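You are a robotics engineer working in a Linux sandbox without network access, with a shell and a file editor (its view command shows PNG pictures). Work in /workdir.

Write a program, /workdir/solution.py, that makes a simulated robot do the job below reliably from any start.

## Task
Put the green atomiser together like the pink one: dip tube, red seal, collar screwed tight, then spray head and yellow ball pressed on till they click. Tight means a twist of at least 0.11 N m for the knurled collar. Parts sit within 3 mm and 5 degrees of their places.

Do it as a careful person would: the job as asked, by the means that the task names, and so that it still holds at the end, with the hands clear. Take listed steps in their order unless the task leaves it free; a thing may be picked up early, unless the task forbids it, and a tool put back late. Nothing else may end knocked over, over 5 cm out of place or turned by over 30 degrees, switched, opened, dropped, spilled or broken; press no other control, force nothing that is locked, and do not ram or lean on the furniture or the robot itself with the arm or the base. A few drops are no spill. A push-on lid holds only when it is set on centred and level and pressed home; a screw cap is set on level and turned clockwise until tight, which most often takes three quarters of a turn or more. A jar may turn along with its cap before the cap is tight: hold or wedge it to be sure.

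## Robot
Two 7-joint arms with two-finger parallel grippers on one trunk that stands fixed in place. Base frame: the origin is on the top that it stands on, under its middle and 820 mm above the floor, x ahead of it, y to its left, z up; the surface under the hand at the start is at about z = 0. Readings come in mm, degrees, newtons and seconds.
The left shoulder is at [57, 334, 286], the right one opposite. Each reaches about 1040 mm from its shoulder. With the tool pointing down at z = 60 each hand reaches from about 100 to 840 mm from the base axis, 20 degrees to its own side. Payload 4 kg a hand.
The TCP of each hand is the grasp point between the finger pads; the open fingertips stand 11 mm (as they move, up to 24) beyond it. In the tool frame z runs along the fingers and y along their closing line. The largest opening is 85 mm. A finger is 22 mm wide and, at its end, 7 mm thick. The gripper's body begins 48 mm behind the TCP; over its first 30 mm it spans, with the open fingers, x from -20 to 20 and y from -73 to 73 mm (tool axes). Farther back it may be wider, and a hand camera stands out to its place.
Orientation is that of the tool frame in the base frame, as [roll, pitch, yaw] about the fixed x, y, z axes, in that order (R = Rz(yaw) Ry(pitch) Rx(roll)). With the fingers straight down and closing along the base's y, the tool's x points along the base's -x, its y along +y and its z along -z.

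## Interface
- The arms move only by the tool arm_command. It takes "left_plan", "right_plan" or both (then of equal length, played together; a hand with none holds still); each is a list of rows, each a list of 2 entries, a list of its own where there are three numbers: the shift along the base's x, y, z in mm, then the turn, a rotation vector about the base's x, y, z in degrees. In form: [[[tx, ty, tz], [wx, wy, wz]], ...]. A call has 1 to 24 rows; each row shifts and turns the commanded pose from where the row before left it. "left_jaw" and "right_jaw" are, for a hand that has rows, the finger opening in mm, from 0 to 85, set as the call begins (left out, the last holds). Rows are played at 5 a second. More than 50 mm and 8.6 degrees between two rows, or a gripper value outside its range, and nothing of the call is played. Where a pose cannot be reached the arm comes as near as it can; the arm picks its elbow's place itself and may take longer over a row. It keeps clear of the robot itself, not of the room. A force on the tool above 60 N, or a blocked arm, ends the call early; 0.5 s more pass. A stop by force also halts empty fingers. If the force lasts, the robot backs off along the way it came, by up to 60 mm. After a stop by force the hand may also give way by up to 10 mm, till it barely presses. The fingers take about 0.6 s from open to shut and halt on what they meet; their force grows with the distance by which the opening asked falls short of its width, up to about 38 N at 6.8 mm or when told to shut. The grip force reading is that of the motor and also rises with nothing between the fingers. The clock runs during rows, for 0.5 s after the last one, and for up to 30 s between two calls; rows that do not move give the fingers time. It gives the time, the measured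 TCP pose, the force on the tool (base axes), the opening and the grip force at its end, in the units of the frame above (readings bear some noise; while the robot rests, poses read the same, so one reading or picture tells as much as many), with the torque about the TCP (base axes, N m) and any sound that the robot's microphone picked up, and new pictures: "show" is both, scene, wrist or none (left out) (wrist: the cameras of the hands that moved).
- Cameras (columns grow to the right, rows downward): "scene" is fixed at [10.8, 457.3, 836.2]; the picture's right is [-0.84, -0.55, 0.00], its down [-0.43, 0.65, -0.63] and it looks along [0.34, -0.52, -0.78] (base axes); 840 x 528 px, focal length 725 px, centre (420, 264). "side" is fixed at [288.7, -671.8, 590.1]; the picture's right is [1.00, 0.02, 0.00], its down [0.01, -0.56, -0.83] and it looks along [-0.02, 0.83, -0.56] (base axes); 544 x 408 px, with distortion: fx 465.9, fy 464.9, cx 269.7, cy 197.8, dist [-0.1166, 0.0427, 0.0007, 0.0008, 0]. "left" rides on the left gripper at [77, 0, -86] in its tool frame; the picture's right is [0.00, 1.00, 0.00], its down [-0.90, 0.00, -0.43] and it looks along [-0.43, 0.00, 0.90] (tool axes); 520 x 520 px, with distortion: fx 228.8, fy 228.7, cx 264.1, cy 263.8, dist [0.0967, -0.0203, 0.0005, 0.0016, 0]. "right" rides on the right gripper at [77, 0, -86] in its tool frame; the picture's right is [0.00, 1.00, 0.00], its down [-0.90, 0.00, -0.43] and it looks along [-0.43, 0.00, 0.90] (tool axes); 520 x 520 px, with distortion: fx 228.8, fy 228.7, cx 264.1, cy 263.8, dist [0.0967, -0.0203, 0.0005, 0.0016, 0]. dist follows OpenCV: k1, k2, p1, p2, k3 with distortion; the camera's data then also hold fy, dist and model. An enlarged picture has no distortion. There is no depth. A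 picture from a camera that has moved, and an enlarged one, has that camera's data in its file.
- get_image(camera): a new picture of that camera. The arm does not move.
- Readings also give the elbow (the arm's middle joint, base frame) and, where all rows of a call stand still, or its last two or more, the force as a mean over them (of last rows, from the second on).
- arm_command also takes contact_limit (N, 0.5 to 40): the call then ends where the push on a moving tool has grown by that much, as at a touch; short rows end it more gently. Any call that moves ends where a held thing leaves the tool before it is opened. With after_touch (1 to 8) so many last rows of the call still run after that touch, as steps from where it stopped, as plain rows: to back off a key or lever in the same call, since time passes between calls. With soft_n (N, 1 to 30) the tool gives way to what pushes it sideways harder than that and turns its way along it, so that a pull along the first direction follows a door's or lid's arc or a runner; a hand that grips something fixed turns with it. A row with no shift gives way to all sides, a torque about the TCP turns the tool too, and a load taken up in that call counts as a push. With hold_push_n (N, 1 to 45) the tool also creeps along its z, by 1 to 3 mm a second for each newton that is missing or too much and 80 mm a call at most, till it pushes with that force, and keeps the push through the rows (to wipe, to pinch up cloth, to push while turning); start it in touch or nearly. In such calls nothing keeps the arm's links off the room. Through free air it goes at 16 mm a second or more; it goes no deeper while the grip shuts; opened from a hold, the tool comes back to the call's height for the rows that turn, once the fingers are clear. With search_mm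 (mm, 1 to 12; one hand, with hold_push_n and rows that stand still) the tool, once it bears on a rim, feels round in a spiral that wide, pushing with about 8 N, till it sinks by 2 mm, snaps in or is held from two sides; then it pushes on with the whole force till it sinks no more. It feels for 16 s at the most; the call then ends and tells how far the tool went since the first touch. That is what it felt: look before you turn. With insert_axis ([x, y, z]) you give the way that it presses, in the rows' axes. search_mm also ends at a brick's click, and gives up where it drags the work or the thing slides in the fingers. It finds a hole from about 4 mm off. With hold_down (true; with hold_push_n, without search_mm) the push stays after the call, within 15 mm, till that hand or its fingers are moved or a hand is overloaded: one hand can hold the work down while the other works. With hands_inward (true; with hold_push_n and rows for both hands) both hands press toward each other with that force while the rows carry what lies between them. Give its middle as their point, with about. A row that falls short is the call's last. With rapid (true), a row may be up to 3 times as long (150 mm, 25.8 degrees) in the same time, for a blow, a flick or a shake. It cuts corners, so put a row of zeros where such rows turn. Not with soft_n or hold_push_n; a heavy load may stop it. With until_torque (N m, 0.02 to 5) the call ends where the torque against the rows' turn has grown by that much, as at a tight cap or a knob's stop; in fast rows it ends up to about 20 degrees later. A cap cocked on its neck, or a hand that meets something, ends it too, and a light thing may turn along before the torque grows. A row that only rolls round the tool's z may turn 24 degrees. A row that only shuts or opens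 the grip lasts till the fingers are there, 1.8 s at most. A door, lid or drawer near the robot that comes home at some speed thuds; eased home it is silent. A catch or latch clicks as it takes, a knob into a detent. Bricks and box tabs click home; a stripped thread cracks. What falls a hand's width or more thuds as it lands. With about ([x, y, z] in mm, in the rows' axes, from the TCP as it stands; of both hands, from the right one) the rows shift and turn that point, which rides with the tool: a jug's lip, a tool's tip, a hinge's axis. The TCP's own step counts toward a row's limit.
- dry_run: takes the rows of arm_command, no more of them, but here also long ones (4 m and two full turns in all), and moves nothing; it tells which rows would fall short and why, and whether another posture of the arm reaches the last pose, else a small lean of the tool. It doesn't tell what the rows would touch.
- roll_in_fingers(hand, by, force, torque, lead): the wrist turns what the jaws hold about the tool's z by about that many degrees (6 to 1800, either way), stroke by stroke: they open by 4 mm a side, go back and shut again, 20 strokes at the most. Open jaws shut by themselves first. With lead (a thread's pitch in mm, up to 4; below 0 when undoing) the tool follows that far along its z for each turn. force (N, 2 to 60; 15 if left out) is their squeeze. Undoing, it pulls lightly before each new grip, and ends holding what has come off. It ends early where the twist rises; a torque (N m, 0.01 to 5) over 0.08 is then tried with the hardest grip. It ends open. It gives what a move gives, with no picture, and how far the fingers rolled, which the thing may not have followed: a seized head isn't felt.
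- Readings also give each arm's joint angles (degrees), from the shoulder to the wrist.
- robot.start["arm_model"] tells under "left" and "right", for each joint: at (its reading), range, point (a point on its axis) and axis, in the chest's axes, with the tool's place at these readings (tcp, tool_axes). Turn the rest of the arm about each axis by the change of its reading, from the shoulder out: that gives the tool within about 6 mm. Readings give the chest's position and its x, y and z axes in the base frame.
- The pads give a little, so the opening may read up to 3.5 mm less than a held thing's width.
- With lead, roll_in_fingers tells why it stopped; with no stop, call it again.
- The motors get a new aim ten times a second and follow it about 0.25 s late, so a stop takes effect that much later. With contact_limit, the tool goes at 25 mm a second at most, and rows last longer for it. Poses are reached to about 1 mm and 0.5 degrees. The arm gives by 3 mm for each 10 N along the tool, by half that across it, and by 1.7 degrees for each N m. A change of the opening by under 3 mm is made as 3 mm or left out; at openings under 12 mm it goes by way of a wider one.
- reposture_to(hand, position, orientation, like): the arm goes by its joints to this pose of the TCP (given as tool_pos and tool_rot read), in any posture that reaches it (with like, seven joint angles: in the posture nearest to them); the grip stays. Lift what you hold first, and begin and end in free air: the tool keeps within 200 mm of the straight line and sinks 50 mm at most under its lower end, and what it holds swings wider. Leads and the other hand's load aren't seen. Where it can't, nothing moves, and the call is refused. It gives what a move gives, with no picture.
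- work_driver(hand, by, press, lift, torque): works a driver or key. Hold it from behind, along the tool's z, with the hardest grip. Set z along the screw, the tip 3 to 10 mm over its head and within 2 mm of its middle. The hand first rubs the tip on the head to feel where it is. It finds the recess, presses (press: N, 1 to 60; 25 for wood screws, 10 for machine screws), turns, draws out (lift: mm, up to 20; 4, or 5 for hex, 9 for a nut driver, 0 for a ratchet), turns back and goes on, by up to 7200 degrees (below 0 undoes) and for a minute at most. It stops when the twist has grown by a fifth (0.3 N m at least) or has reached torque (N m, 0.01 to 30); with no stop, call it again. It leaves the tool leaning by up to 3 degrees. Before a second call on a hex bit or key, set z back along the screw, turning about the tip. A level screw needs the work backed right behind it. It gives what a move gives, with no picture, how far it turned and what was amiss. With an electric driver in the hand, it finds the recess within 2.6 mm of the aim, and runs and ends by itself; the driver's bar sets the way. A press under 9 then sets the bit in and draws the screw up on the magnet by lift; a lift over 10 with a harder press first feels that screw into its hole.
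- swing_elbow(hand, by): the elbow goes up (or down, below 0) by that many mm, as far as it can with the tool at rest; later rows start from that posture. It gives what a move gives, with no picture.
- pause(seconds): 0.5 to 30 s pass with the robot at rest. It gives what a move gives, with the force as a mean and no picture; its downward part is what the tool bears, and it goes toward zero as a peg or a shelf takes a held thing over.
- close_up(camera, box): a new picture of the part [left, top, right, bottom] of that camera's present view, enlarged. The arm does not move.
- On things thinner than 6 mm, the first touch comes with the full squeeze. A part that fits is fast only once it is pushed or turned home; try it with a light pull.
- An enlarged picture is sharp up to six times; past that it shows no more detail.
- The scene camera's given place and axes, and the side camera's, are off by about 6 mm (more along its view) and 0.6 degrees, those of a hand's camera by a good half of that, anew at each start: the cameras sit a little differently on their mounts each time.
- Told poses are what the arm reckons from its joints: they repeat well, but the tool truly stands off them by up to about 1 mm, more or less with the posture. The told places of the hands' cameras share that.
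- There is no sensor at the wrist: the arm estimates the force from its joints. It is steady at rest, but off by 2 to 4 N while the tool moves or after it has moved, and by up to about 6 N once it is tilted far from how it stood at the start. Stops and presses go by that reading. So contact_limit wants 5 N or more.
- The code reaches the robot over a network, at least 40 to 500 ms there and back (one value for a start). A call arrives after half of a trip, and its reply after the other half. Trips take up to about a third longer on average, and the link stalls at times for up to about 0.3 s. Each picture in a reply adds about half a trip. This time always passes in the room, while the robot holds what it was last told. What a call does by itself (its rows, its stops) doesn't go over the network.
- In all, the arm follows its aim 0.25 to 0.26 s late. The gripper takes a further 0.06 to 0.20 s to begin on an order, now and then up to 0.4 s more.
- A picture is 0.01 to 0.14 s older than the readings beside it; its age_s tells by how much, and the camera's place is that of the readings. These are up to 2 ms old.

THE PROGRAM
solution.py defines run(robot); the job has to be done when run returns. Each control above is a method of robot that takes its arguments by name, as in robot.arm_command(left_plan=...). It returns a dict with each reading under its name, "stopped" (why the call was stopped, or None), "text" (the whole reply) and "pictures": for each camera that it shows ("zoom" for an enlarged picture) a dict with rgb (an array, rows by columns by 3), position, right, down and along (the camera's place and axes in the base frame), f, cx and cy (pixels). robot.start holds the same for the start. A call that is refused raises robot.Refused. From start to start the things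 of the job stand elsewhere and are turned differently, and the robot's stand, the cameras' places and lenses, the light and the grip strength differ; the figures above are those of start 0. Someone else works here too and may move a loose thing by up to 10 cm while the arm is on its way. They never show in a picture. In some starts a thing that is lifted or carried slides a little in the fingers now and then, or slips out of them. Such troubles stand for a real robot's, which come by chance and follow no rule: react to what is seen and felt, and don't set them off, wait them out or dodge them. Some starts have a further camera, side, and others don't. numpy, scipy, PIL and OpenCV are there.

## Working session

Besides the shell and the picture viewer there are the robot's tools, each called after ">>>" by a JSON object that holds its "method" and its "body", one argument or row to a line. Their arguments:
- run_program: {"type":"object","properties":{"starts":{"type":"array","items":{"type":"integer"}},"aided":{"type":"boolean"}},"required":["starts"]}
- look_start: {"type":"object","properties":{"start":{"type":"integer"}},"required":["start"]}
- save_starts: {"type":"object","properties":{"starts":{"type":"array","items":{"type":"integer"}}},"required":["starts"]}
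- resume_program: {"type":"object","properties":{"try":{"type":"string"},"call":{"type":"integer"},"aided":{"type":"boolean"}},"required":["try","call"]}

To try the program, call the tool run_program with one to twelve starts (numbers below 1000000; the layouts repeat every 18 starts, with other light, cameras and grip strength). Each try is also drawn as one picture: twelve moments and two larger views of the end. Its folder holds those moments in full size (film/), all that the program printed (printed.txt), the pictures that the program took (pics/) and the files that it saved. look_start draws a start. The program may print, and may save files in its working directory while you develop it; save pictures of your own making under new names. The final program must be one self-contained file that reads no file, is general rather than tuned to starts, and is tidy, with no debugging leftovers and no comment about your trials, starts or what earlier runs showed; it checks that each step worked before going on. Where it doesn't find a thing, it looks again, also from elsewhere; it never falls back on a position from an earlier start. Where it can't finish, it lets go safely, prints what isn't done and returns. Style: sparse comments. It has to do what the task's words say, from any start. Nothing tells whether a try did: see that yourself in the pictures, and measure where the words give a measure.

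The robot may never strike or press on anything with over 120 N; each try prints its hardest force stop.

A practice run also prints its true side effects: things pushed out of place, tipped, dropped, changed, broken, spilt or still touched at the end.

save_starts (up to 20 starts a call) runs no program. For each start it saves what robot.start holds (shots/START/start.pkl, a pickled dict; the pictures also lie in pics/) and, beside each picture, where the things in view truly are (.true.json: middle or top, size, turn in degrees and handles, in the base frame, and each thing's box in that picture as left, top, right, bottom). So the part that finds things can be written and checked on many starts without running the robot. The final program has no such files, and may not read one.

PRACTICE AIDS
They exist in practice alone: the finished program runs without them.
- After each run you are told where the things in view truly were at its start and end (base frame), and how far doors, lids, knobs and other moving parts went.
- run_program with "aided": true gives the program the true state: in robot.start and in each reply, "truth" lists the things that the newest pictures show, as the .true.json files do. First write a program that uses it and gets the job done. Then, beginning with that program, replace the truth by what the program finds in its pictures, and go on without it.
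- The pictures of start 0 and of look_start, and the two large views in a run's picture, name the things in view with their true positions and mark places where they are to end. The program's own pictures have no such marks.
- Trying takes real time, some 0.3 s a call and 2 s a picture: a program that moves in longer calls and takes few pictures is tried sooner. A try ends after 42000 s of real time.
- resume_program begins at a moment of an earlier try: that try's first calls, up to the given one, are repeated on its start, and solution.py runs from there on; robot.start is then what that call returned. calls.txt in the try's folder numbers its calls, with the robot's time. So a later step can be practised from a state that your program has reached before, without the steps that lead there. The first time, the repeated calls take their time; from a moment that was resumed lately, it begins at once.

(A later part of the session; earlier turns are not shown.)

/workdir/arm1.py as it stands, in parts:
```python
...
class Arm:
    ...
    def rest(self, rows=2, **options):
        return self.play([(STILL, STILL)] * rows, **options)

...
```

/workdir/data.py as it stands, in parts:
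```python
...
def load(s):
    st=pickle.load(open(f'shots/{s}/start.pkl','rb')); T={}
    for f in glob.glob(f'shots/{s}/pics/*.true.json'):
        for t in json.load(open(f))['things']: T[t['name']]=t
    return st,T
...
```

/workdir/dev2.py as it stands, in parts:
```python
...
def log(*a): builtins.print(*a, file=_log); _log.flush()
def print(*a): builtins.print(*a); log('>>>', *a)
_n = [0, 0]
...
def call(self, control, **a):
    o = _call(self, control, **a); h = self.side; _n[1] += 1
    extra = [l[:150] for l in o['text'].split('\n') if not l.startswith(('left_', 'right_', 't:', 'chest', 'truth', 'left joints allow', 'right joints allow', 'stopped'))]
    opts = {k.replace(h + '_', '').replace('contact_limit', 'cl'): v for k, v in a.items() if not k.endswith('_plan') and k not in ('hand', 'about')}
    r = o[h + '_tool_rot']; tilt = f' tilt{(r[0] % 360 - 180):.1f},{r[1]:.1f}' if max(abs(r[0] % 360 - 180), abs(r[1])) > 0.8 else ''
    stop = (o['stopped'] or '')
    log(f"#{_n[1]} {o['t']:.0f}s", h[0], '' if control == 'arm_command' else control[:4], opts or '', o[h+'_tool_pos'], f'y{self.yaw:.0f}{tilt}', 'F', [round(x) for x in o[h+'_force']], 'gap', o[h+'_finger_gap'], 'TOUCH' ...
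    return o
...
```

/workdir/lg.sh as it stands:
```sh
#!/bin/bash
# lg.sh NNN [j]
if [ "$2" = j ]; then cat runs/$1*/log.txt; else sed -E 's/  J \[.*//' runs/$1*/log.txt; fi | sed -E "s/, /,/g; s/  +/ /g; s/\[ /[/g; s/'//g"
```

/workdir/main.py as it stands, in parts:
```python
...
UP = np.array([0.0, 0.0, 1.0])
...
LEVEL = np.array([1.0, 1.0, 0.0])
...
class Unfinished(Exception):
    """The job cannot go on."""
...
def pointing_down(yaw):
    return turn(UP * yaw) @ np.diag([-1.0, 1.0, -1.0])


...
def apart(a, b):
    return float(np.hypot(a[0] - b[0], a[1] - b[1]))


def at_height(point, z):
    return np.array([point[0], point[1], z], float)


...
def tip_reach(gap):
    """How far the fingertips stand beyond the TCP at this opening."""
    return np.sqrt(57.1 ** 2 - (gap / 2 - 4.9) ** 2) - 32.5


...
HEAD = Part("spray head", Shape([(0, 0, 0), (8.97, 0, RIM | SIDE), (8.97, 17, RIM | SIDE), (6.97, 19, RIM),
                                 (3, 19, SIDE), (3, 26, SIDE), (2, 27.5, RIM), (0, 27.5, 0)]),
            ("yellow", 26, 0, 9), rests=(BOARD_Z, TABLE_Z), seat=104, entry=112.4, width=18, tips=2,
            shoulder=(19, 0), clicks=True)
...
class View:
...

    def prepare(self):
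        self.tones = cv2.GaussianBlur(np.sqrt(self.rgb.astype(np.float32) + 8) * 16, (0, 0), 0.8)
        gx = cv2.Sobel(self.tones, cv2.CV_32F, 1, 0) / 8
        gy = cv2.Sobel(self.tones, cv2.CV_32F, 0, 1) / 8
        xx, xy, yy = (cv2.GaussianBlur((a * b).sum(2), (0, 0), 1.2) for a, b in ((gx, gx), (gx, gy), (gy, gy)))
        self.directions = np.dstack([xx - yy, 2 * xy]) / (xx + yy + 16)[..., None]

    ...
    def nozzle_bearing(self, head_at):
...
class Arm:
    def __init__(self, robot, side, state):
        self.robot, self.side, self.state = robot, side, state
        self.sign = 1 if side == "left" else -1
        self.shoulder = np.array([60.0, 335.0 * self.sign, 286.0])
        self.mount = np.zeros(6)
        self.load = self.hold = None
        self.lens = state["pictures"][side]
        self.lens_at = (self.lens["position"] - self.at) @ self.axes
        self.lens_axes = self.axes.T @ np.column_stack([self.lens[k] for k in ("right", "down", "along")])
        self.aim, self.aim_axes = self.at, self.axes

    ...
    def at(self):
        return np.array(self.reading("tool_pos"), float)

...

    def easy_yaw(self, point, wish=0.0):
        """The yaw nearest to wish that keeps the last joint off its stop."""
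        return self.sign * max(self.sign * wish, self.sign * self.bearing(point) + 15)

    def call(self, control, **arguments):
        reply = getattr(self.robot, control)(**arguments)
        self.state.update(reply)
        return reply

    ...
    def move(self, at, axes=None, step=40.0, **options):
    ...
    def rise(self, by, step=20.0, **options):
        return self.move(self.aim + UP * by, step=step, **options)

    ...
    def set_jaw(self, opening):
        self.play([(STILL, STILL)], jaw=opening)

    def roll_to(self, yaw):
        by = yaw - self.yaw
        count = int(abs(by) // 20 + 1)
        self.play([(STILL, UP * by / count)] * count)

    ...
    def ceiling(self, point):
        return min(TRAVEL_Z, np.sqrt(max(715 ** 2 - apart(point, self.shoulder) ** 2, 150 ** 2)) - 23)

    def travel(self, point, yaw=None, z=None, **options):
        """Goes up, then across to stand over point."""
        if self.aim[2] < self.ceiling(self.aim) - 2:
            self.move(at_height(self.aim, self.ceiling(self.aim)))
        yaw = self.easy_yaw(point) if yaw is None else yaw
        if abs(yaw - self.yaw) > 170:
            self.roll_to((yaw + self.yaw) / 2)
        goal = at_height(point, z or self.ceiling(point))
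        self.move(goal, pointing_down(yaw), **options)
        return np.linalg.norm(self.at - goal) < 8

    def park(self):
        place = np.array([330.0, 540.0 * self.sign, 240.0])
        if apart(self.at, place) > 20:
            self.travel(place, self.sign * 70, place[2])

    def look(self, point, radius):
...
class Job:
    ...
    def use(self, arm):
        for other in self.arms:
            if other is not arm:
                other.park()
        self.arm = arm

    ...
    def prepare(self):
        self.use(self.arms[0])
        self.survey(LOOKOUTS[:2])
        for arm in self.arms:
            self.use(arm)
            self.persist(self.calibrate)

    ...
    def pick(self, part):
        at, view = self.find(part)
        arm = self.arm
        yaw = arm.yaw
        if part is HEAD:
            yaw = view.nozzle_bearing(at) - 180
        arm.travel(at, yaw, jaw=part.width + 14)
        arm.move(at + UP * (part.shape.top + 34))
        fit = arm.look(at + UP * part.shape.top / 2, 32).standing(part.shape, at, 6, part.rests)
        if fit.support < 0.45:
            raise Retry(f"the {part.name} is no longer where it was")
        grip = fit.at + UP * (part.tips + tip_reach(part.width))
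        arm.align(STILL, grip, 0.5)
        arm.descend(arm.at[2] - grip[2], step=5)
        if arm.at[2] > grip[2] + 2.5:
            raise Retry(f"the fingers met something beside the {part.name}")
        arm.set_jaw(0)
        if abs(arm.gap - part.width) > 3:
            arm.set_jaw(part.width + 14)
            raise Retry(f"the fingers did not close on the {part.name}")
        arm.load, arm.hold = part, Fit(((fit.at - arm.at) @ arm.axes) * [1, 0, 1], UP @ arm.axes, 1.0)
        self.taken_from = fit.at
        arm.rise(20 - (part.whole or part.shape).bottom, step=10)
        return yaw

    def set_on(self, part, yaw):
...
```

>>> {"method": "run_program", "body": {
  "starts": [2,15,5]
}}

```text
start 2: the program ran to its end; ended at 39 s after 20 calls; force stops 0; side effects: none; picture: runs/018_start2/film.png
truly, at the start (base frame, mm): dip tube middle [310.0, 241.0, 56.0], turned -77.0 degrees; neck seal middle [269.0, 309.0, 26.0], turned -77.0 degrees; knurled collar middle [192.0, 266.0, 21.0], turned -77.0 degrees; spray head middle [313.0, -71.0, 26.0], turned -77.0 degrees; squeeze ball middle [286.0, -152.0, 36.0], turned -77.0 degrees; roller heater plug middle [542.0, 565.0, 260.0], turned -77.0 degrees; wax warmer plug middle [593.0, 341.0, 260.0], turned -77.0 degrees; hair dryer plug middle [524.0, 643.0, 260.0], turned -77.0 degrees; roller heater lid middle [426.0, 473.0, 102.0], turned to -0.0 degrees (shut 0.0, open 95.0); make-up lamp switch middle [657.0, 58.0, 375.0], turned to 50.0 degrees (shut 0.0, open 50.0); nail lamp button middle [554.0, -1.0, 109.0], slid to -0.0 (shut 0.0, open 3.0); wax warmer cord middle [576.0, 349.0, 83.0]; roller heater cord middle [525.0, 571.0, 82.0]; green atomiser bottle middle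 [305.0, 15.0, 49.0], turned -77.0 degrees; nail lamp plug middle [637.0, 146.0, 260.0], turned -77.0 degrees; ring box middle [619.0, -85.0, 497.0], turned -76.0 degrees
truly, at the end (base frame, mm): dip tube middle [310.0, 241.0, 56.0], turned -77.0 degrees; neck seal middle [269.0, 309.0, 26.0], turned -77.0 degrees; knurled collar middle [192.0, 266.0, 21.0], turned -77.0 degrees; spray head middle [313.0, -71.0, 26.0], turned -77.0 degrees; squeeze ball middle [286.0, -152.0, 36.0], turned -77.0 degrees; lavender oil bottle pump middle [499.0, -464.0, 157.0], slid to -0.0 (shut 0.0, open 14.0); hair dryer middle [239.0, 446.0, 36.0], turned -77.0 degrees; wax heat dial middle [381.0, 232.0, 40.0], turned to 0.0 degrees (shut 0.0, open 140.0); lavender oil bottle middle [505.0, -463.0, 67.0], turned -77.0 degrees; rose face cloth middle [208.0, -585.0, 3.0], its own corners [[346.0, -692.0, 3.0], [319.0, -455.0, 3.0], [78.0, -481.0, 3.0], [106.0, -718.0, 3.0]], 100% lying open; hair dryer switch middle [248.0, 482.0, 48.0], turned to -0.0 degrees (shut 0.0, open 50.0); curling wand middle [374.0, -405.0, 18.0], turned -77.0 degrees; roller heater switch middle [375.0, 384.0, 28.0], turned to -0.0 degrees (shut 0.0, open 50.0); atomiser work board middle [285.0, 82.0, 35.0], turned -77.0 degrees; curling wand switch middle [347.0, -309.0, 44.0], turned to -0.0 degrees (shut 0.0, open 50.0); green atomiser bottle middle [305.0, 15.0, 49.0], turned -77.0 degrees
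truly, parts that move: roller heater lid turns from 0 (shut) to 95 (open) degrees: -0 at the start, -0 to -0 on the way, -0 at the end; make-up lamp switch turns from 0 (shut) to 50 (open) degrees: 50 at the start, 50 to 50 on the way, 50 at the end; nail lamp button slides from 0 (shut) to 3 (open) mm: -0 at the start, -0 to -0 on the way, -0 at the end; lavender oil bottle pump slides from 0 (shut) to 14 (open) mm: -0 at the start, -0 to -0 on the way, -0 at the end; curling wand switch turns from 0 (shut) to 50 (open) degrees: -0 at the start, -0 to -0 on the way, -0 at the end; hair dryer switch turns from 0 (shut) to 50 (open) degrees: -0 at the start, -0 to -0 on the way, -0 at the end; roller heater switch turns from 0 (shut) to 50 (open) degrees: -0 at the start, -0 to -0 on the way, -0 at the end; ultrasonic cleaner lid turns from 0 (shut) to 100 (open) degrees: -0 at the start, -0 to -0 on the way, -0 at the end

start 15: the program ran to its end; ended at 31 s after 20 calls; force stops 0; side effects: none; picture: runs/018_start15/film.png
truly, at the start (base frame, mm): dip tube middle [381.0, 83.0, 56.0], turned -100.0 degrees; neck seal middle [369.0, 161.0, 26.0], turned -100.0 degrees; knurled collar middle [281.0, 151.0, 21.0], turned -100.0 degrees; spray head middle [264.0, -206.0, 26.0], turned -100.0 degrees; squeeze ball middle [208.0, -271.0, 36.0], turned -100.0 degrees; ring box middle [541.0, -337.0, 497.0], turned -98.0 degrees; ring box lid middle [540.0, -337.0, 519.0], turned to -0.0 degrees (shut 0.0, open 115.0); wax warmer plug middle [680.0, 66.0, 260.0], turned -100.0 degrees; toothbrush charger plug middle [611.0, -328.0, 260.0], turned -100.0 degrees; wax heat dial middle [443.0, 47.0, 40.0], turned to 0.0 degrees (shut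 0.0, open 140.0); wax warmer middle [530.0, 32.0, 38.0], turned -100.0 degrees; roller heater lid middle [578.0, 252.0, 102.0], turned to -0.0 degrees (shut 0.0, open 95.0); nail lamp button middle [513.0, -234.0, 109.0], slid to -0.0 (shut 0.0, open 3.0); curling wand plug middle [596.0, -416.0, 260.0], turned -100.0 degrees; roller heater switch middle [496.0, 190.0, 28.0], turned to -0.0 degrees (shut 0.0, open 50.0); nail lamp plug middle [646.0, -131.0, 260.0], turned -100.0 degrees
truly, at the end (base frame, mm): dip tube middle [381.0, 83.0, 56.0], turned -100.0 degrees; neck seal middle [369.0, 161.0, 26.0], turned -100.0 degrees; knurled collar middle [281.0, 151.0, 21.0], turned -100.0 degrees; spray head middle [264.0, -206.0, 26.0], turned -100.0 degrees; squeeze ball middle [208.0, -271.0, 36.0], turned -100.0 degrees; lavender oil bottle pump middle [284.0, -641.0, 157.0], slid to -0.0 (shut 0.0, open 14.0); oil diffuser lid middle [425.0, -650.0, 108.0], turned to -0.0 degrees (shut 0.0, open 100.0); lavender oil bottle middle [290.0, -642.0, 67.0], turned -100.0 degrees; diffuser button middle [354.0, -638.0, 21.0], slid to -0.0 (shut 0.0, open 3.0); oil diffuser plug middle [561.0, -613.0, 260.0], turned -100.0 degrees; sprung minus contact middle [428.0, -489.0, 24.0], slid to -0.0 (shut 0.0, open 4.0); rechargeable cell middle [307.0, -458.0, 8.0], turned -80.0 degrees; hair dryer middle [394.0, 299.0, 36.0], turned -100.0 degrees; oil diffuser middle [422.0, -650.0, 45.0], turned -100.0 degrees; curling wand switch middle [204.0, -439.0, 44.0], turned to -0.0 degrees (shut 0.0, open 50.0); battery charger middle [441.0, -491.0, 14.0], turned -100.0 degrees
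truly, parts that move: ring box lid turns from 0 (shut) to 115 (open) degrees: -0 at the start, -0 to -0 on the way, -0 at the end; wax heat dial turns from 0 (shut) to 140 (open) degrees: 0 at the start, 0 to 0 on the way, 0 at the end; roller heater lid turns from 0 (shut) to 95 (open) degrees: -0 at the start, -0 to -0 on the way, -0 at the end; nail lamp button slides from 0 (shut) to 3 (open) mm: -0 at the start, -0 to -0 on the way, -0 at the end; roller heater switch turns from 0 (shut) to 50 (open) degrees: -0 at the start, -0 to -0 on the way, -0 at the end; lavender oil bottle pump slides from 0 (shut) to 14 (open) mm: -0 at the start, -0 to -0 on the way, -0 at the end; oil diffuser lid turns from 0 (shut) to 100 (open) degrees: -0 at the start, -0 to -0 on the way, -0 at the end; diffuser button slides from 0 (shut) to 3 (open) mm: -0 at the start, -0 to -0 on the way, -0 at the end

start 5: the program ran to its end; ended at 42 s after 20 calls; force stops 0; side effects: none; picture: runs/018_start5/film.png
truly, at the start (base frame, mm): dip tube middle [297.0, 178.0, 56.0], turned -92.0 degrees; neck seal middle [275.0, 254.0, 26.0], turned -92.0 degrees; knurled collar middle [189.0, 232.0, 21.0], turned -92.0 degrees; spray head middle [219.0, -124.0, 26.0], turned -92.0 degrees; squeeze ball middle [172.0, -196.0, 36.0], turned -92.0 degrees; wax warmer plug middle [596.0, 201.0, 260.0], turned -92.0 degrees; roller heater plug middle [605.0, 431.0, 260.0], turned -92.0 degrees; roller heater lid middle [469.0, 371.0, 102.0], turned to -0.0 degrees (shut 0.0, open 95.0); nail lamp button middle [471.0, -119.0, 109.0], slid to -0.0 (shut 0.0, open 3.0); ring box middle [512.0, -217.0, 497.0], turned -91.0 degrees; toothbrush charger plug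 middle [580.0, -198.0, 260.0], turned -92.0 degrees; nail lamp plug middle [588.0, 1.0, 260.0], turned -92.0 degrees; ring box lid middle [511.0, -217.0, 519.0], turned to -0.0 degrees (shut 0.0, open 115.0); wax warmer cord middle [582.0, 213.0, 83.0]; roller heater switch middle [397.0, 299.0, 28.0], turned to -0.0 degrees (shut 0.0, open 50.0); roller heater middle [470.0, 371.0, 35.0], turned -92.0 degrees
truly, at the end (base frame, mm): dip tube middle [297.0, 178.0, 56.0], turned -92.0 degrees; neck seal middle [275.0, 254.0, 26.0], turned -92.0 degrees; knurled collar middle [189.0, 232.0, 21.0], turned -92.0 degrees; spray head middle [219.0, -124.0, 26.0], turned -92.0 degrees; squeeze ball middle [172.0, -196.0, 36.0], turned -92.0 degrees; lavender oil bottle pump middle [297.0, -553.0, 157.0], slid to -0.0 (shut 0.0, open 14.0); oil diffuser lid middle [438.0, -543.0, 108.0], turned to -0.0 degrees (shut 0.0, open 100.0); lavender oil bottle middle [303.0, -553.0, 67.0], turned -92.0 degrees; diffuser button middle [367.0, -540.0, 21.0], slid to -0.0 (shut 0.0, open 3.0); hair dryer middle [281.0, 394.0, 36.0], turned -92.0 degrees; oil diffuser middle [436.0, -543.0, 45.0], turned -92.0 degrees; hair dryer switch middle [300.0, 426.0, 48.0], turned to -0.0 degrees (shut 0.0, open 50.0); wax heat dial middle [363.0, 150.0, 40.0], turned to 0.0 degrees (shut 0.0, open 140.0); roller heater switch middle [397.0, 299.0, 28.0], turned to -0.0 degrees (shut 0.0, open 50.0); oil diffuser cord middle [555.0, -477.0, 83.0]; sprung minus contact middle [420.0, -382.0, 24.0], slid to -0.0 (shut 0.0, open 4.0)
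truly, parts that move: roller heater lid turns from 0 (shut) to 95 (open) degrees: -0 at the start, -0 to -0 on the way, -0 at the end; nail lamp button slides from 0 (shut) to 3 (open) mm: -0 at the start, -0 to -0 on the way, -0 at the end; ring box lid turns from 0 (shut) to 115 (open) degrees: -0 at the start, -0 to -0 on the way, -0 at the end; roller heater switch turns from 0 (shut) to 50 (open) degrees: -0 at the start, -0 to -0 on the way, -0 at the end; sprung minus contact slides from 0 (shut) to 4 (open) mm: -0 at the start, -0 to -0 on the way, -0 at the end; hair dryer switch turns from 0 (shut) to 50 (open) degrees: -0 at the start, -0 to -0 on the way, -0 at the end; wax heat dial turns from 0 (shut) to 140 (open) degrees: 0 at the start, 0 to 0 on the way, 0 at the end; ultrasonic cleaner lid turns from 0 (shut) to 100 (open) degrees: -0 at the start, -0 to -0 on the way, -0 at the end
```

```bash
cd /workdir && ./lg.sh 018_start2 j | cut -c1-420; ./lg.sh 018_start15 j | head -5| cut -c1-220; ./lg.sh 018_start5 j | cut -c1-320
```

```text
#1 1s r [329.5,10.4,334.5] y0 F [0,-1,0] gap 85.1 J [51,17,-1,81,0,82,128] [141,-238,688]
#2 6s r repo {position: [330.0,-540.0,270.0],orientation: [180.0,0.0,110.0],like: [np.float64(-37.20792192178156),20,0,100,0,60,np.float64(147.20792192178158)]} [329.9,-539.8,269.8] y-70 F [-1,0,2] gap 85.1 J [-40,7,-2,106,0,67,148] [97,-368,703]
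#3 7s l [328.9,444.0,345.1] y360 F [1,2,0] gap 85.1 J [23,-5,43,103,3,80,-161] [32,350,705]
#4 24s l repo {position: [330.0,540.0,270.0],orientation: [180.0,0.0,-110.0],like: [np.float64(-37.20792192178156),20,0,100,0,60,np.float64(147.20792192178158)]} [330.2,540.5,270.1] y70 F [0,0,1] gap 85.1 J [-42,8,-4,106,0,67,148] [97,370,703]
#5 29s r {jaw: 44.0} [191.5,263.7,215.2] y-0 F [-2,-1,1] gap 44.1 J [60,52,-46,54,35,85,84] [229,-47,548]
0 {stopped: None,text: right hand would fall short: row 2 (row 2: the arm would meet the other arm; short by 180.0 mm and 0.0 degrees; another posture of the arm reaches the last pose),right hand would fall short: row 2 (row 2: the arm would meet the other arm; short by 180.0 mm and 0.0 degrees; another posture of the arm reaches the last pose)}
15 {stopped: None,text: right hand would fall short: row 2 (row 2: the arm would meet the other arm; short by 114.0 mm and 0.0 degrees; another posture of the arm reaches the last pose),right hand would fall short: row 2 (row 2: the arm would meet the other arm; short by 114.0 mm and 0.0 degrees; another posture of the arm reaches the last pose)}
30 {stopped: None,text: every row is in reach,every row is in reach: }
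45 {stopped: None,text: every row is in reach,every row is in reach: }
60 {stopped: None,text: every row is in reach,every row is in reach: }
-30 {stopped: None,text: right hand would fall short: row 1,2 (row 1: the arm would meet the other arm; short by 0.0 mm and 29.0 degrees; no clear posture reaches the last pose from here; it does with the tool turned by [-4.0,15.0,0.0] degrees about the base axes),right hand would fall short: row 1,2 (row 1: the arm would meet the other arm; short by 0.0 mm and 29.0 degrees; no clear posture reaches the last pose fro
-60 {stopped: None,text: right hand would fall short: row 1,2 (row 1: the arm would meet the other arm; short by 0.0 mm and 60.0 degrees; another posture of the arm reaches the last pose),right hand would fall short: row 1,2 (row 1: the arm would meet the other arm; short by 0.0 mm and 60.0 degrees; another posture of the arm reaches the last pose)}
-90 {stopped: None,text: right hand would fall short: row 1,2 (row 1: the arm would meet the other arm; short by 0.0 mm and 90.0 degrees; another posture of the arm reaches the last pose),right hand would fall short: row 1,2 (row 1: the arm would meet the other arm; short by 0.0 mm and 90.0 degrees; another posture of the arm reaches the last pose)}
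#6 35s r [330.1,-542.0,240.6] y-70 F [0,-1,1] gap 44.1 J [-44,10,-7,109,1,61,147] [105,-382,701]
#7 38s l {jaw: 44.0} [192.4,265.6,215.0] y-0 F [0,0,0] gap 44.5 J [0,-18,-17,138,-6,59,166] [-70,336,686]
0 left hand would fall short: row 2 (row 2: joint 4 at its end (1 is at the shoulder); short by 132.0 mm and 0.0 degrees; no clear posture reaches the last pose from here; it does with the tool turned by [-21.0,21.0,0.0] degrees about the base axes)
30 left hand would fall short: row 2 (row 2: joint 4 at its end (1 is at the shoulder); short by 128.0 mm and 0.0 degrees; no clear posture reaches the last pose from here; it does with the tool turned by [-15.0,26.0,0.0] degrees about the base axes)
60 left hand would fall short: row 2 (row 2: joint 4 at its end (1 is at the shoulder); short by 124.0 mm and 0.0 degrees; no clear posture reaches the last pose from here; it does with the tool turned by [8.0,13.0,0.0] degrees about the base axes)
90 left hand would fall short: row 2 (row 2: joint 4 at its end (1 is at the shoulder); short by 123.0 mm and 0.0 degrees; no clear posture reaches the last pose from here; it does with the tool turned by [-21.0,21.0,0.0] degrees about the base axes)
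150 left hand would fall short: row 2 (row 2: joint 4 at its end (1 is at the shoulder); short by 123.0 mm and 0.0 degrees; no clear posture reaches the last pose from here; it does with the tool turned by [8.0,13.0,0.0] degrees about the base axes)
#1 1s r [329.5,-241.7,368.2] y0 F [2,-1,0] gap 85.3 J [110,-24,63,101,21,90,131] [125,-481,673]
#2 9s r repo {position: [330.0,-540.0,270.0],orientation: [180.0,0.0,110.0],like: [np.float64(-37.20792192178156),20,0,100,0,60,np.float64(147.20792192178158)]} [329.9,-539.7,270.2] y-70 F [0,1,1] gap 85.3 J [-43,7,-6,10
#3 10s l [329.4,86.7,298.0] y0 F [-1,0,2] gap 85.3 J [14,11,-33,98,6,73,131] [136,317,700]
#4 14s l repo {position: [330.0,540.0,270.0],orientation: [180.0,0.0,-110.0],like: [np.float64(-37.20792192178156),20,0,100,0,60,np.float64(147.20792192178158)]} [329.7,540.2,270.0] y70 F [0,1,0] gap 85.3 J [-39,7,-1,106
#5 19s r {jaw: 44.0} [191.5,263.3,215.0] y-0 F [0,0,2] gap 44.1 [right hand out of reach,approached as far as the arm can: row 21 (row 21: the arm would meet the other arm; short by 4.0 mm and 0.0 degrees)] J [60,52,-46,
#1 2s r [330.1,-90.6,333.3] y0 F [0,0,0] gap 85.3 J [27,8,-17,94,2,79,136] [112,-309,703]
#2 6s r repo {position: [330.0,-540.0,270.0],orientation: [180.0,0.0,110.0],like: [np.float64(-37.20792192178156),20,0,100,0,60,np.float64(147.20792192178158)]} [329.7,-540.4,270.2] y-70 F [1,0,-1] gap 85.3 J [-41,7,-3,106,0,67,148] [97,-370,703]
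#3 7s l [329.4,311.5,299.7] y360 F [1,1,3] gap 85.3 J [-110,-43,-58,111,-36,94,-123] [153,52,588]
#4 22s l repo {position: [330.0,540.0,270.0],orientation: [180.0,0.0,-110.0],like: [np.float64(-37.20792192178156),20,0,100,0,60,np.float64(147.20792192178158)]} [330.4,540.0,269.9] y70 F [0,2,3] gap 85.3 J [-42,7,-5,106,1,67,147] [96,370,703]
#5 28s r {jaw: 44.0} [192.5,263.3,215.5] y-0 F [0,0,-1] gap 44.0 J [60,52,-46,54,35,85,84] [230,-48,548]
0 {stopped: None,text: right hand would fall short: row 2 (row 2: the arm would meet the other arm; short by 176.0 mm and 0.0 degrees; another posture of the arm reaches the last pose),right hand would fall short: row 2 (row 2: the arm would meet the other arm; short by 176.0 mm and 0.0 degrees; another posture of the 
15 {stopped: None,text: every row is in reach,every row is in reach: }
30 {stopped: None,text: every row is in reach,every row is in reach: }
45 {stopped: None,text: every row is in reach,every row is in reach: }
60 {stopped: None,text: every row is in reach,every row is in reach: }
-30 {stopped: None,text: right hand would fall short: row 1,2 (row 1: the arm would meet the other arm; short by 0.0 mm and 29.0 degrees; no clear posture reaches the last pose from here; it does with the tool turned by [-4.0,15.0,0.0] degrees about the base axes),right hand would fall short: row 1,2 (row 1: the arm wo
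-60 {stopped: None,text: right hand would fall short: row 1,2 (row 1: the arm would meet the other arm; short by 0.0 mm and 59.0 degrees; another posture of the arm reaches the last pose),right hand would fall short: row 1,2 (row 1: the arm would meet the other arm; short by 0.0 mm and 59.0 degrees; another posture of 
-90 {stopped: None,text: right hand would fall short: row 1,2 (row 1: the arm would meet the other arm; short by 0.0 mm and 90.0 degrees; another posture of the arm reaches the last pose),right hand would fall short: row 1,2 (row 1: the arm would meet the other arm; short by 0.0 mm and 90.0 degrees; another posture of 
#6 36s r [330.5,-543.8,241.0] y-70 F [0,0,0] gap 44.0 J [-45,10,-7,109,2,61,146] [105,-382,701]
#7 40s l {jaw: 44.0} [192.2,266.1,214.7] y0 F [0,1,3] gap 44.4 J [-2,-17,-19,138,-6,59,167] [-67,331,687]
0 left hand would fall short: row 2 (row 2: joint 4 at its end (1 is at the shoulder); short by 132.0 mm and 0.0 degrees; no clear posture reaches the last pose from here; it does with the tool turned by [-21.0,21.0,0.0] degrees about the base axes)
30 left hand would fall short: row 2 (row 2: joint 4 at its end (1 is at the shoulder); short by 127.0 mm and 0.0 degrees; no clear posture reaches the last pose from here; it does with the tool turned by [-15.0,26.0,0.0] degrees about the base axes)
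60 left hand would fall short: row 2 (row 2: joint 4 at its end (1 is at the shoulder); short by 125.0 mm and 0.0 degrees; no clear posture reaches the last pose from here; it does with the tool turned by [-8.0,29.0,0.0] degrees about the base axes)
90 left hand would fall short: row 2 (row 2: joint 4 at its end (1 is at the shoulder); short by 125.0 mm and 0.0 degrees; no clear posture reaches the last pose from here; it does with the tool turned by [-21.0,21.0,0.0] degrees about the base axes)
150 left hand would fall short: row 2 (row 2: joint 4 at its end (1 is at the shoulder); short by 125.0 mm and 0.0 degrees; no clear posture reaches the last pose from here; it does with the tool turned by [-8.0,29.0,0.0] degrees about the base axes)
```

```bash
cd /workdir && cat > fk.py <<'E'
import pickle,numpy as np
from scipy.spatial.transform import Rotation as Ro
def fk(m,q):
    R=np.eye(3); t=np.zeros(3); pts=[]
    for p,a,q0,qq in zip(m['point'],m['axis'],m['at'],q):
        p=np.array(p); pts.append(R@p+t)
        r=Ro.from_rotvec(np.array(a)/np.linalg.norm(a)*(qq-q0),degrees=True).as_matrix()
        t=t+R@(p-r@p); R=R@r
    return R@np.array(m['tcp'])+t+[0,0,285.7], R@np.array(m['tool_axes']).T, np.array(pts)+[0,0,285.7]
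if __name__=='__main__':
  cases=[('left',[23,-5,43,103,3,80,-161],[-42,8,-4,106,0,67,148]),('left',[-110,-43,-58,111,-36,94,-123],[-42,7,-5,106,1,67,147]),('right',[110,-24,63,101,21,90,131],[-43,7,-6,106,0,67,148]),
   ('left',[-110,-43,-58,111,-36,94,-123],[34,9,0,100,0,71,146]),('left',[23,-5,43,103,3,80,-161],[34,9,0,100,0,71,146]),('left',[110,-30,70,111,30,85,150],[34,9,0,100,0,71,146]),('left',[110,-30,70,111,30,85,150],[-42,8,-4,106,0,67,148])]
  d=pickle.load(open('shots/0/start.pkl','rb'))
  for h,a,b in cases:
    print(h,[fk(d['arm_model'][h],np.array(a)*(1-t)+np.array(b)*t)[0].round().astype(int).tolist() for t in np.linspace(0,1,7)])
E
python3 fk.py
```

```text
left [[332, 445, 345], [335, 459, 336], [337, 474, 324], [337, 490, 311], [336, 506, 296], [333, 522, 280], [328, 538, 265]]
left [[329, 315, 300], [314, 341, 339], [303, 377, 361], [299, 420, 363], [304, 463, 347], [315, 503, 314], [329, 537, 271]]
right [[327, -239, 368], [337, -278, 380], [347, -317, 378], [358, -361, 364], [362, -414, 338], [355, -473, 306], [332, -533, 271]]
left [[329, 315, 300], [313, 286, 347], [305, 273, 374], [314, 261, 381], [334, 236, 366], [354, 190, 333], [360, 126, 289]]
left [[332, 445, 345], [359, 399, 341], [378, 349, 333], [388, 295, 324], [389, 238, 313], [380, 182, 302], [360, 126, 289]]
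left [[338, 307, 300], [336, 285, 335], [335, 256, 355], [336, 223, 359], [342, 188, 346], [351, 156, 320], [360, 126, 289]]
left [[338, 307, 300], [337, 343, 331], [335, 373, 347], [338, 404, 345], [342, 441, 327], [340, 487, 298], [328, 538, 265]]
```

```bash
cd /workdir && python3 - <<'E'
s=open('main.py').read()
s=s.replace('''    def easy_yaw(self, point, wish=0.0):
        """The yaw nearest to wish that keeps the last joint off its stop."""
        return self.sign * max(self.sign * wish, self.sign * self.bearing(point) + 15)
''','''    def yaws(self, point):
        """Yaws that keep the last joint off its stop; first the plain ones with the camera clear of the other arm."""
        def cost(yaw):
            camera = at_height(point, 0) + pointing_down(yaw) @ self.lens_at
            return abs(yaw) + 5 * max(0, 150 - apart(camera, self.shoulder * [1, -1, 1]))

        least = self.sign * self.bearing(point) + 12
        return sorted((self.sign * yaw for yaw in range(-90, 200, 10) if yaw >= least), key=cost)

    def reaches(self, point, yaw):
        """Whether the hand could turn to yaw and go straight down to point."""
        shift = point - self.aim
        rows = [[(shift * LEVEL).tolist(), [0, 0, float(yaw - self.yaw)]], [(shift * UP).tolist(), [0, 0, 0]]]
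        return "fall short" not in self.robot.dry_run(**{f"{self.side}_plan": rows})["text"]
''')
s=s.replace('''        yaw = self.easy_yaw(point) if yaw is None else yaw
        if abs(yaw - self.yaw) > 170:
            self.roll_to((yaw + self.yaw) / 2)
        goal = at_height(point, z or self.ceiling(point))
        self.move(goal, pointing_down(yaw), **options)
        return np.linalg.norm(self.at - goal) < 8

    def park(self):
        place = np.array([330.0, 540.0 * self.sign, 240.0])
        if apart(self.at, place) > 20:
            self.travel(place, self.sign * 70, place[2])
''','''        yaw = self.yaws(point)[0] if yaw is None else yaw
        if abs(yaw - self.yaw) > 170:
            self.roll_to((yaw + self.yaw) / 2)
        goal = at_height(point, z or self.ceiling(point))
        self.move(goal, pointing_down(yaw), **options)
        return np.linalg.norm(self.at - goal) < 8

    def park(self):
        if apart(self.at, self.rest) > 20:
            self.travel(self.rest, self.sign * 70, self.rest[2])

    def unwind(self):
        """Draws back from the wall and goes to rest with the elbow upright and no joint wound up."""
        self.move([self.rest[0], self.at[1], max(self.at[2], 290)])
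        bearing = self.sign * self.bearing(self.rest)
        self.call("reposture_to", hand=self.side, position=self.rest.tolist(), orientation=[180, 0, -110 * self.sign],
                  like=[-bearing, 8, 0, 106, 0, 66, 110 + bearing])
        self.aim, self.aim_axes = self.at, self.axes
''')
s=s.replace('''        self.mount = np.zeros(6)
        self.load = self.hold = None
''','''        self.rest = np.array([330.0, 540.0 * self.sign, 270.0])
        self.mount = np.zeros(6)
        self.load = self.hold = None
''')
s=s.replace('''    def prepare(self):
        self.use(self.arms[0])
        self.survey''','''    def prepare(self):
        for arm in self.arms:
            arm.unwind()
        self.survey''')
s=s.replace('''        yaw = arm.yaw
        if part is HEAD:
            yaw = view.nozzle_bearing(at) - 180
        arm.travel(at, yaw, jaw=part.width + 14)
''','''        yaws = [view.nozzle_bearing(at) - 180] if part is HEAD else arm.yaws(at)
        arm.set_jaw(part.width + 14)
        yaw = next((yaw for yaw in yaws if arm.reaches(at + UP * (part.tips + tip_reach(part.width)), yaw)), None)
        if yaw is None:
            raise Unfinished(f"the {part.name} is out of reach")
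        arm.travel(at, yaw)
''')
s=s.replace('''        arm.rise(20 - (part.whole or part.shape).bottom, step=10)
        return yaw
''','''        arm.rise(20 - (part.whole or part.shape).bottom, step=10)
        return yaw if part is HEAD else None
''')
open('main.py','w').write(s)
s=open('dev2.py').read()
s=s.replace("k not in ('hand', 'about')","k not in ('hand', 'about', 'like', 'position', 'orientation')")
s+='''
_reaches = Arm.reaches
def reaches(self, point, yaw):
    r = _reaches(self, point, yaw); _n[1] += 1; log('   dry', yaw, r); return r
Arm.reaches = reaches
'''
open('dev2.py','w').write(s)
E
cat main.py dev2.py > solution.py; python3 -c "import solution"; rm -f log.txt
```

```text
(no output)
```

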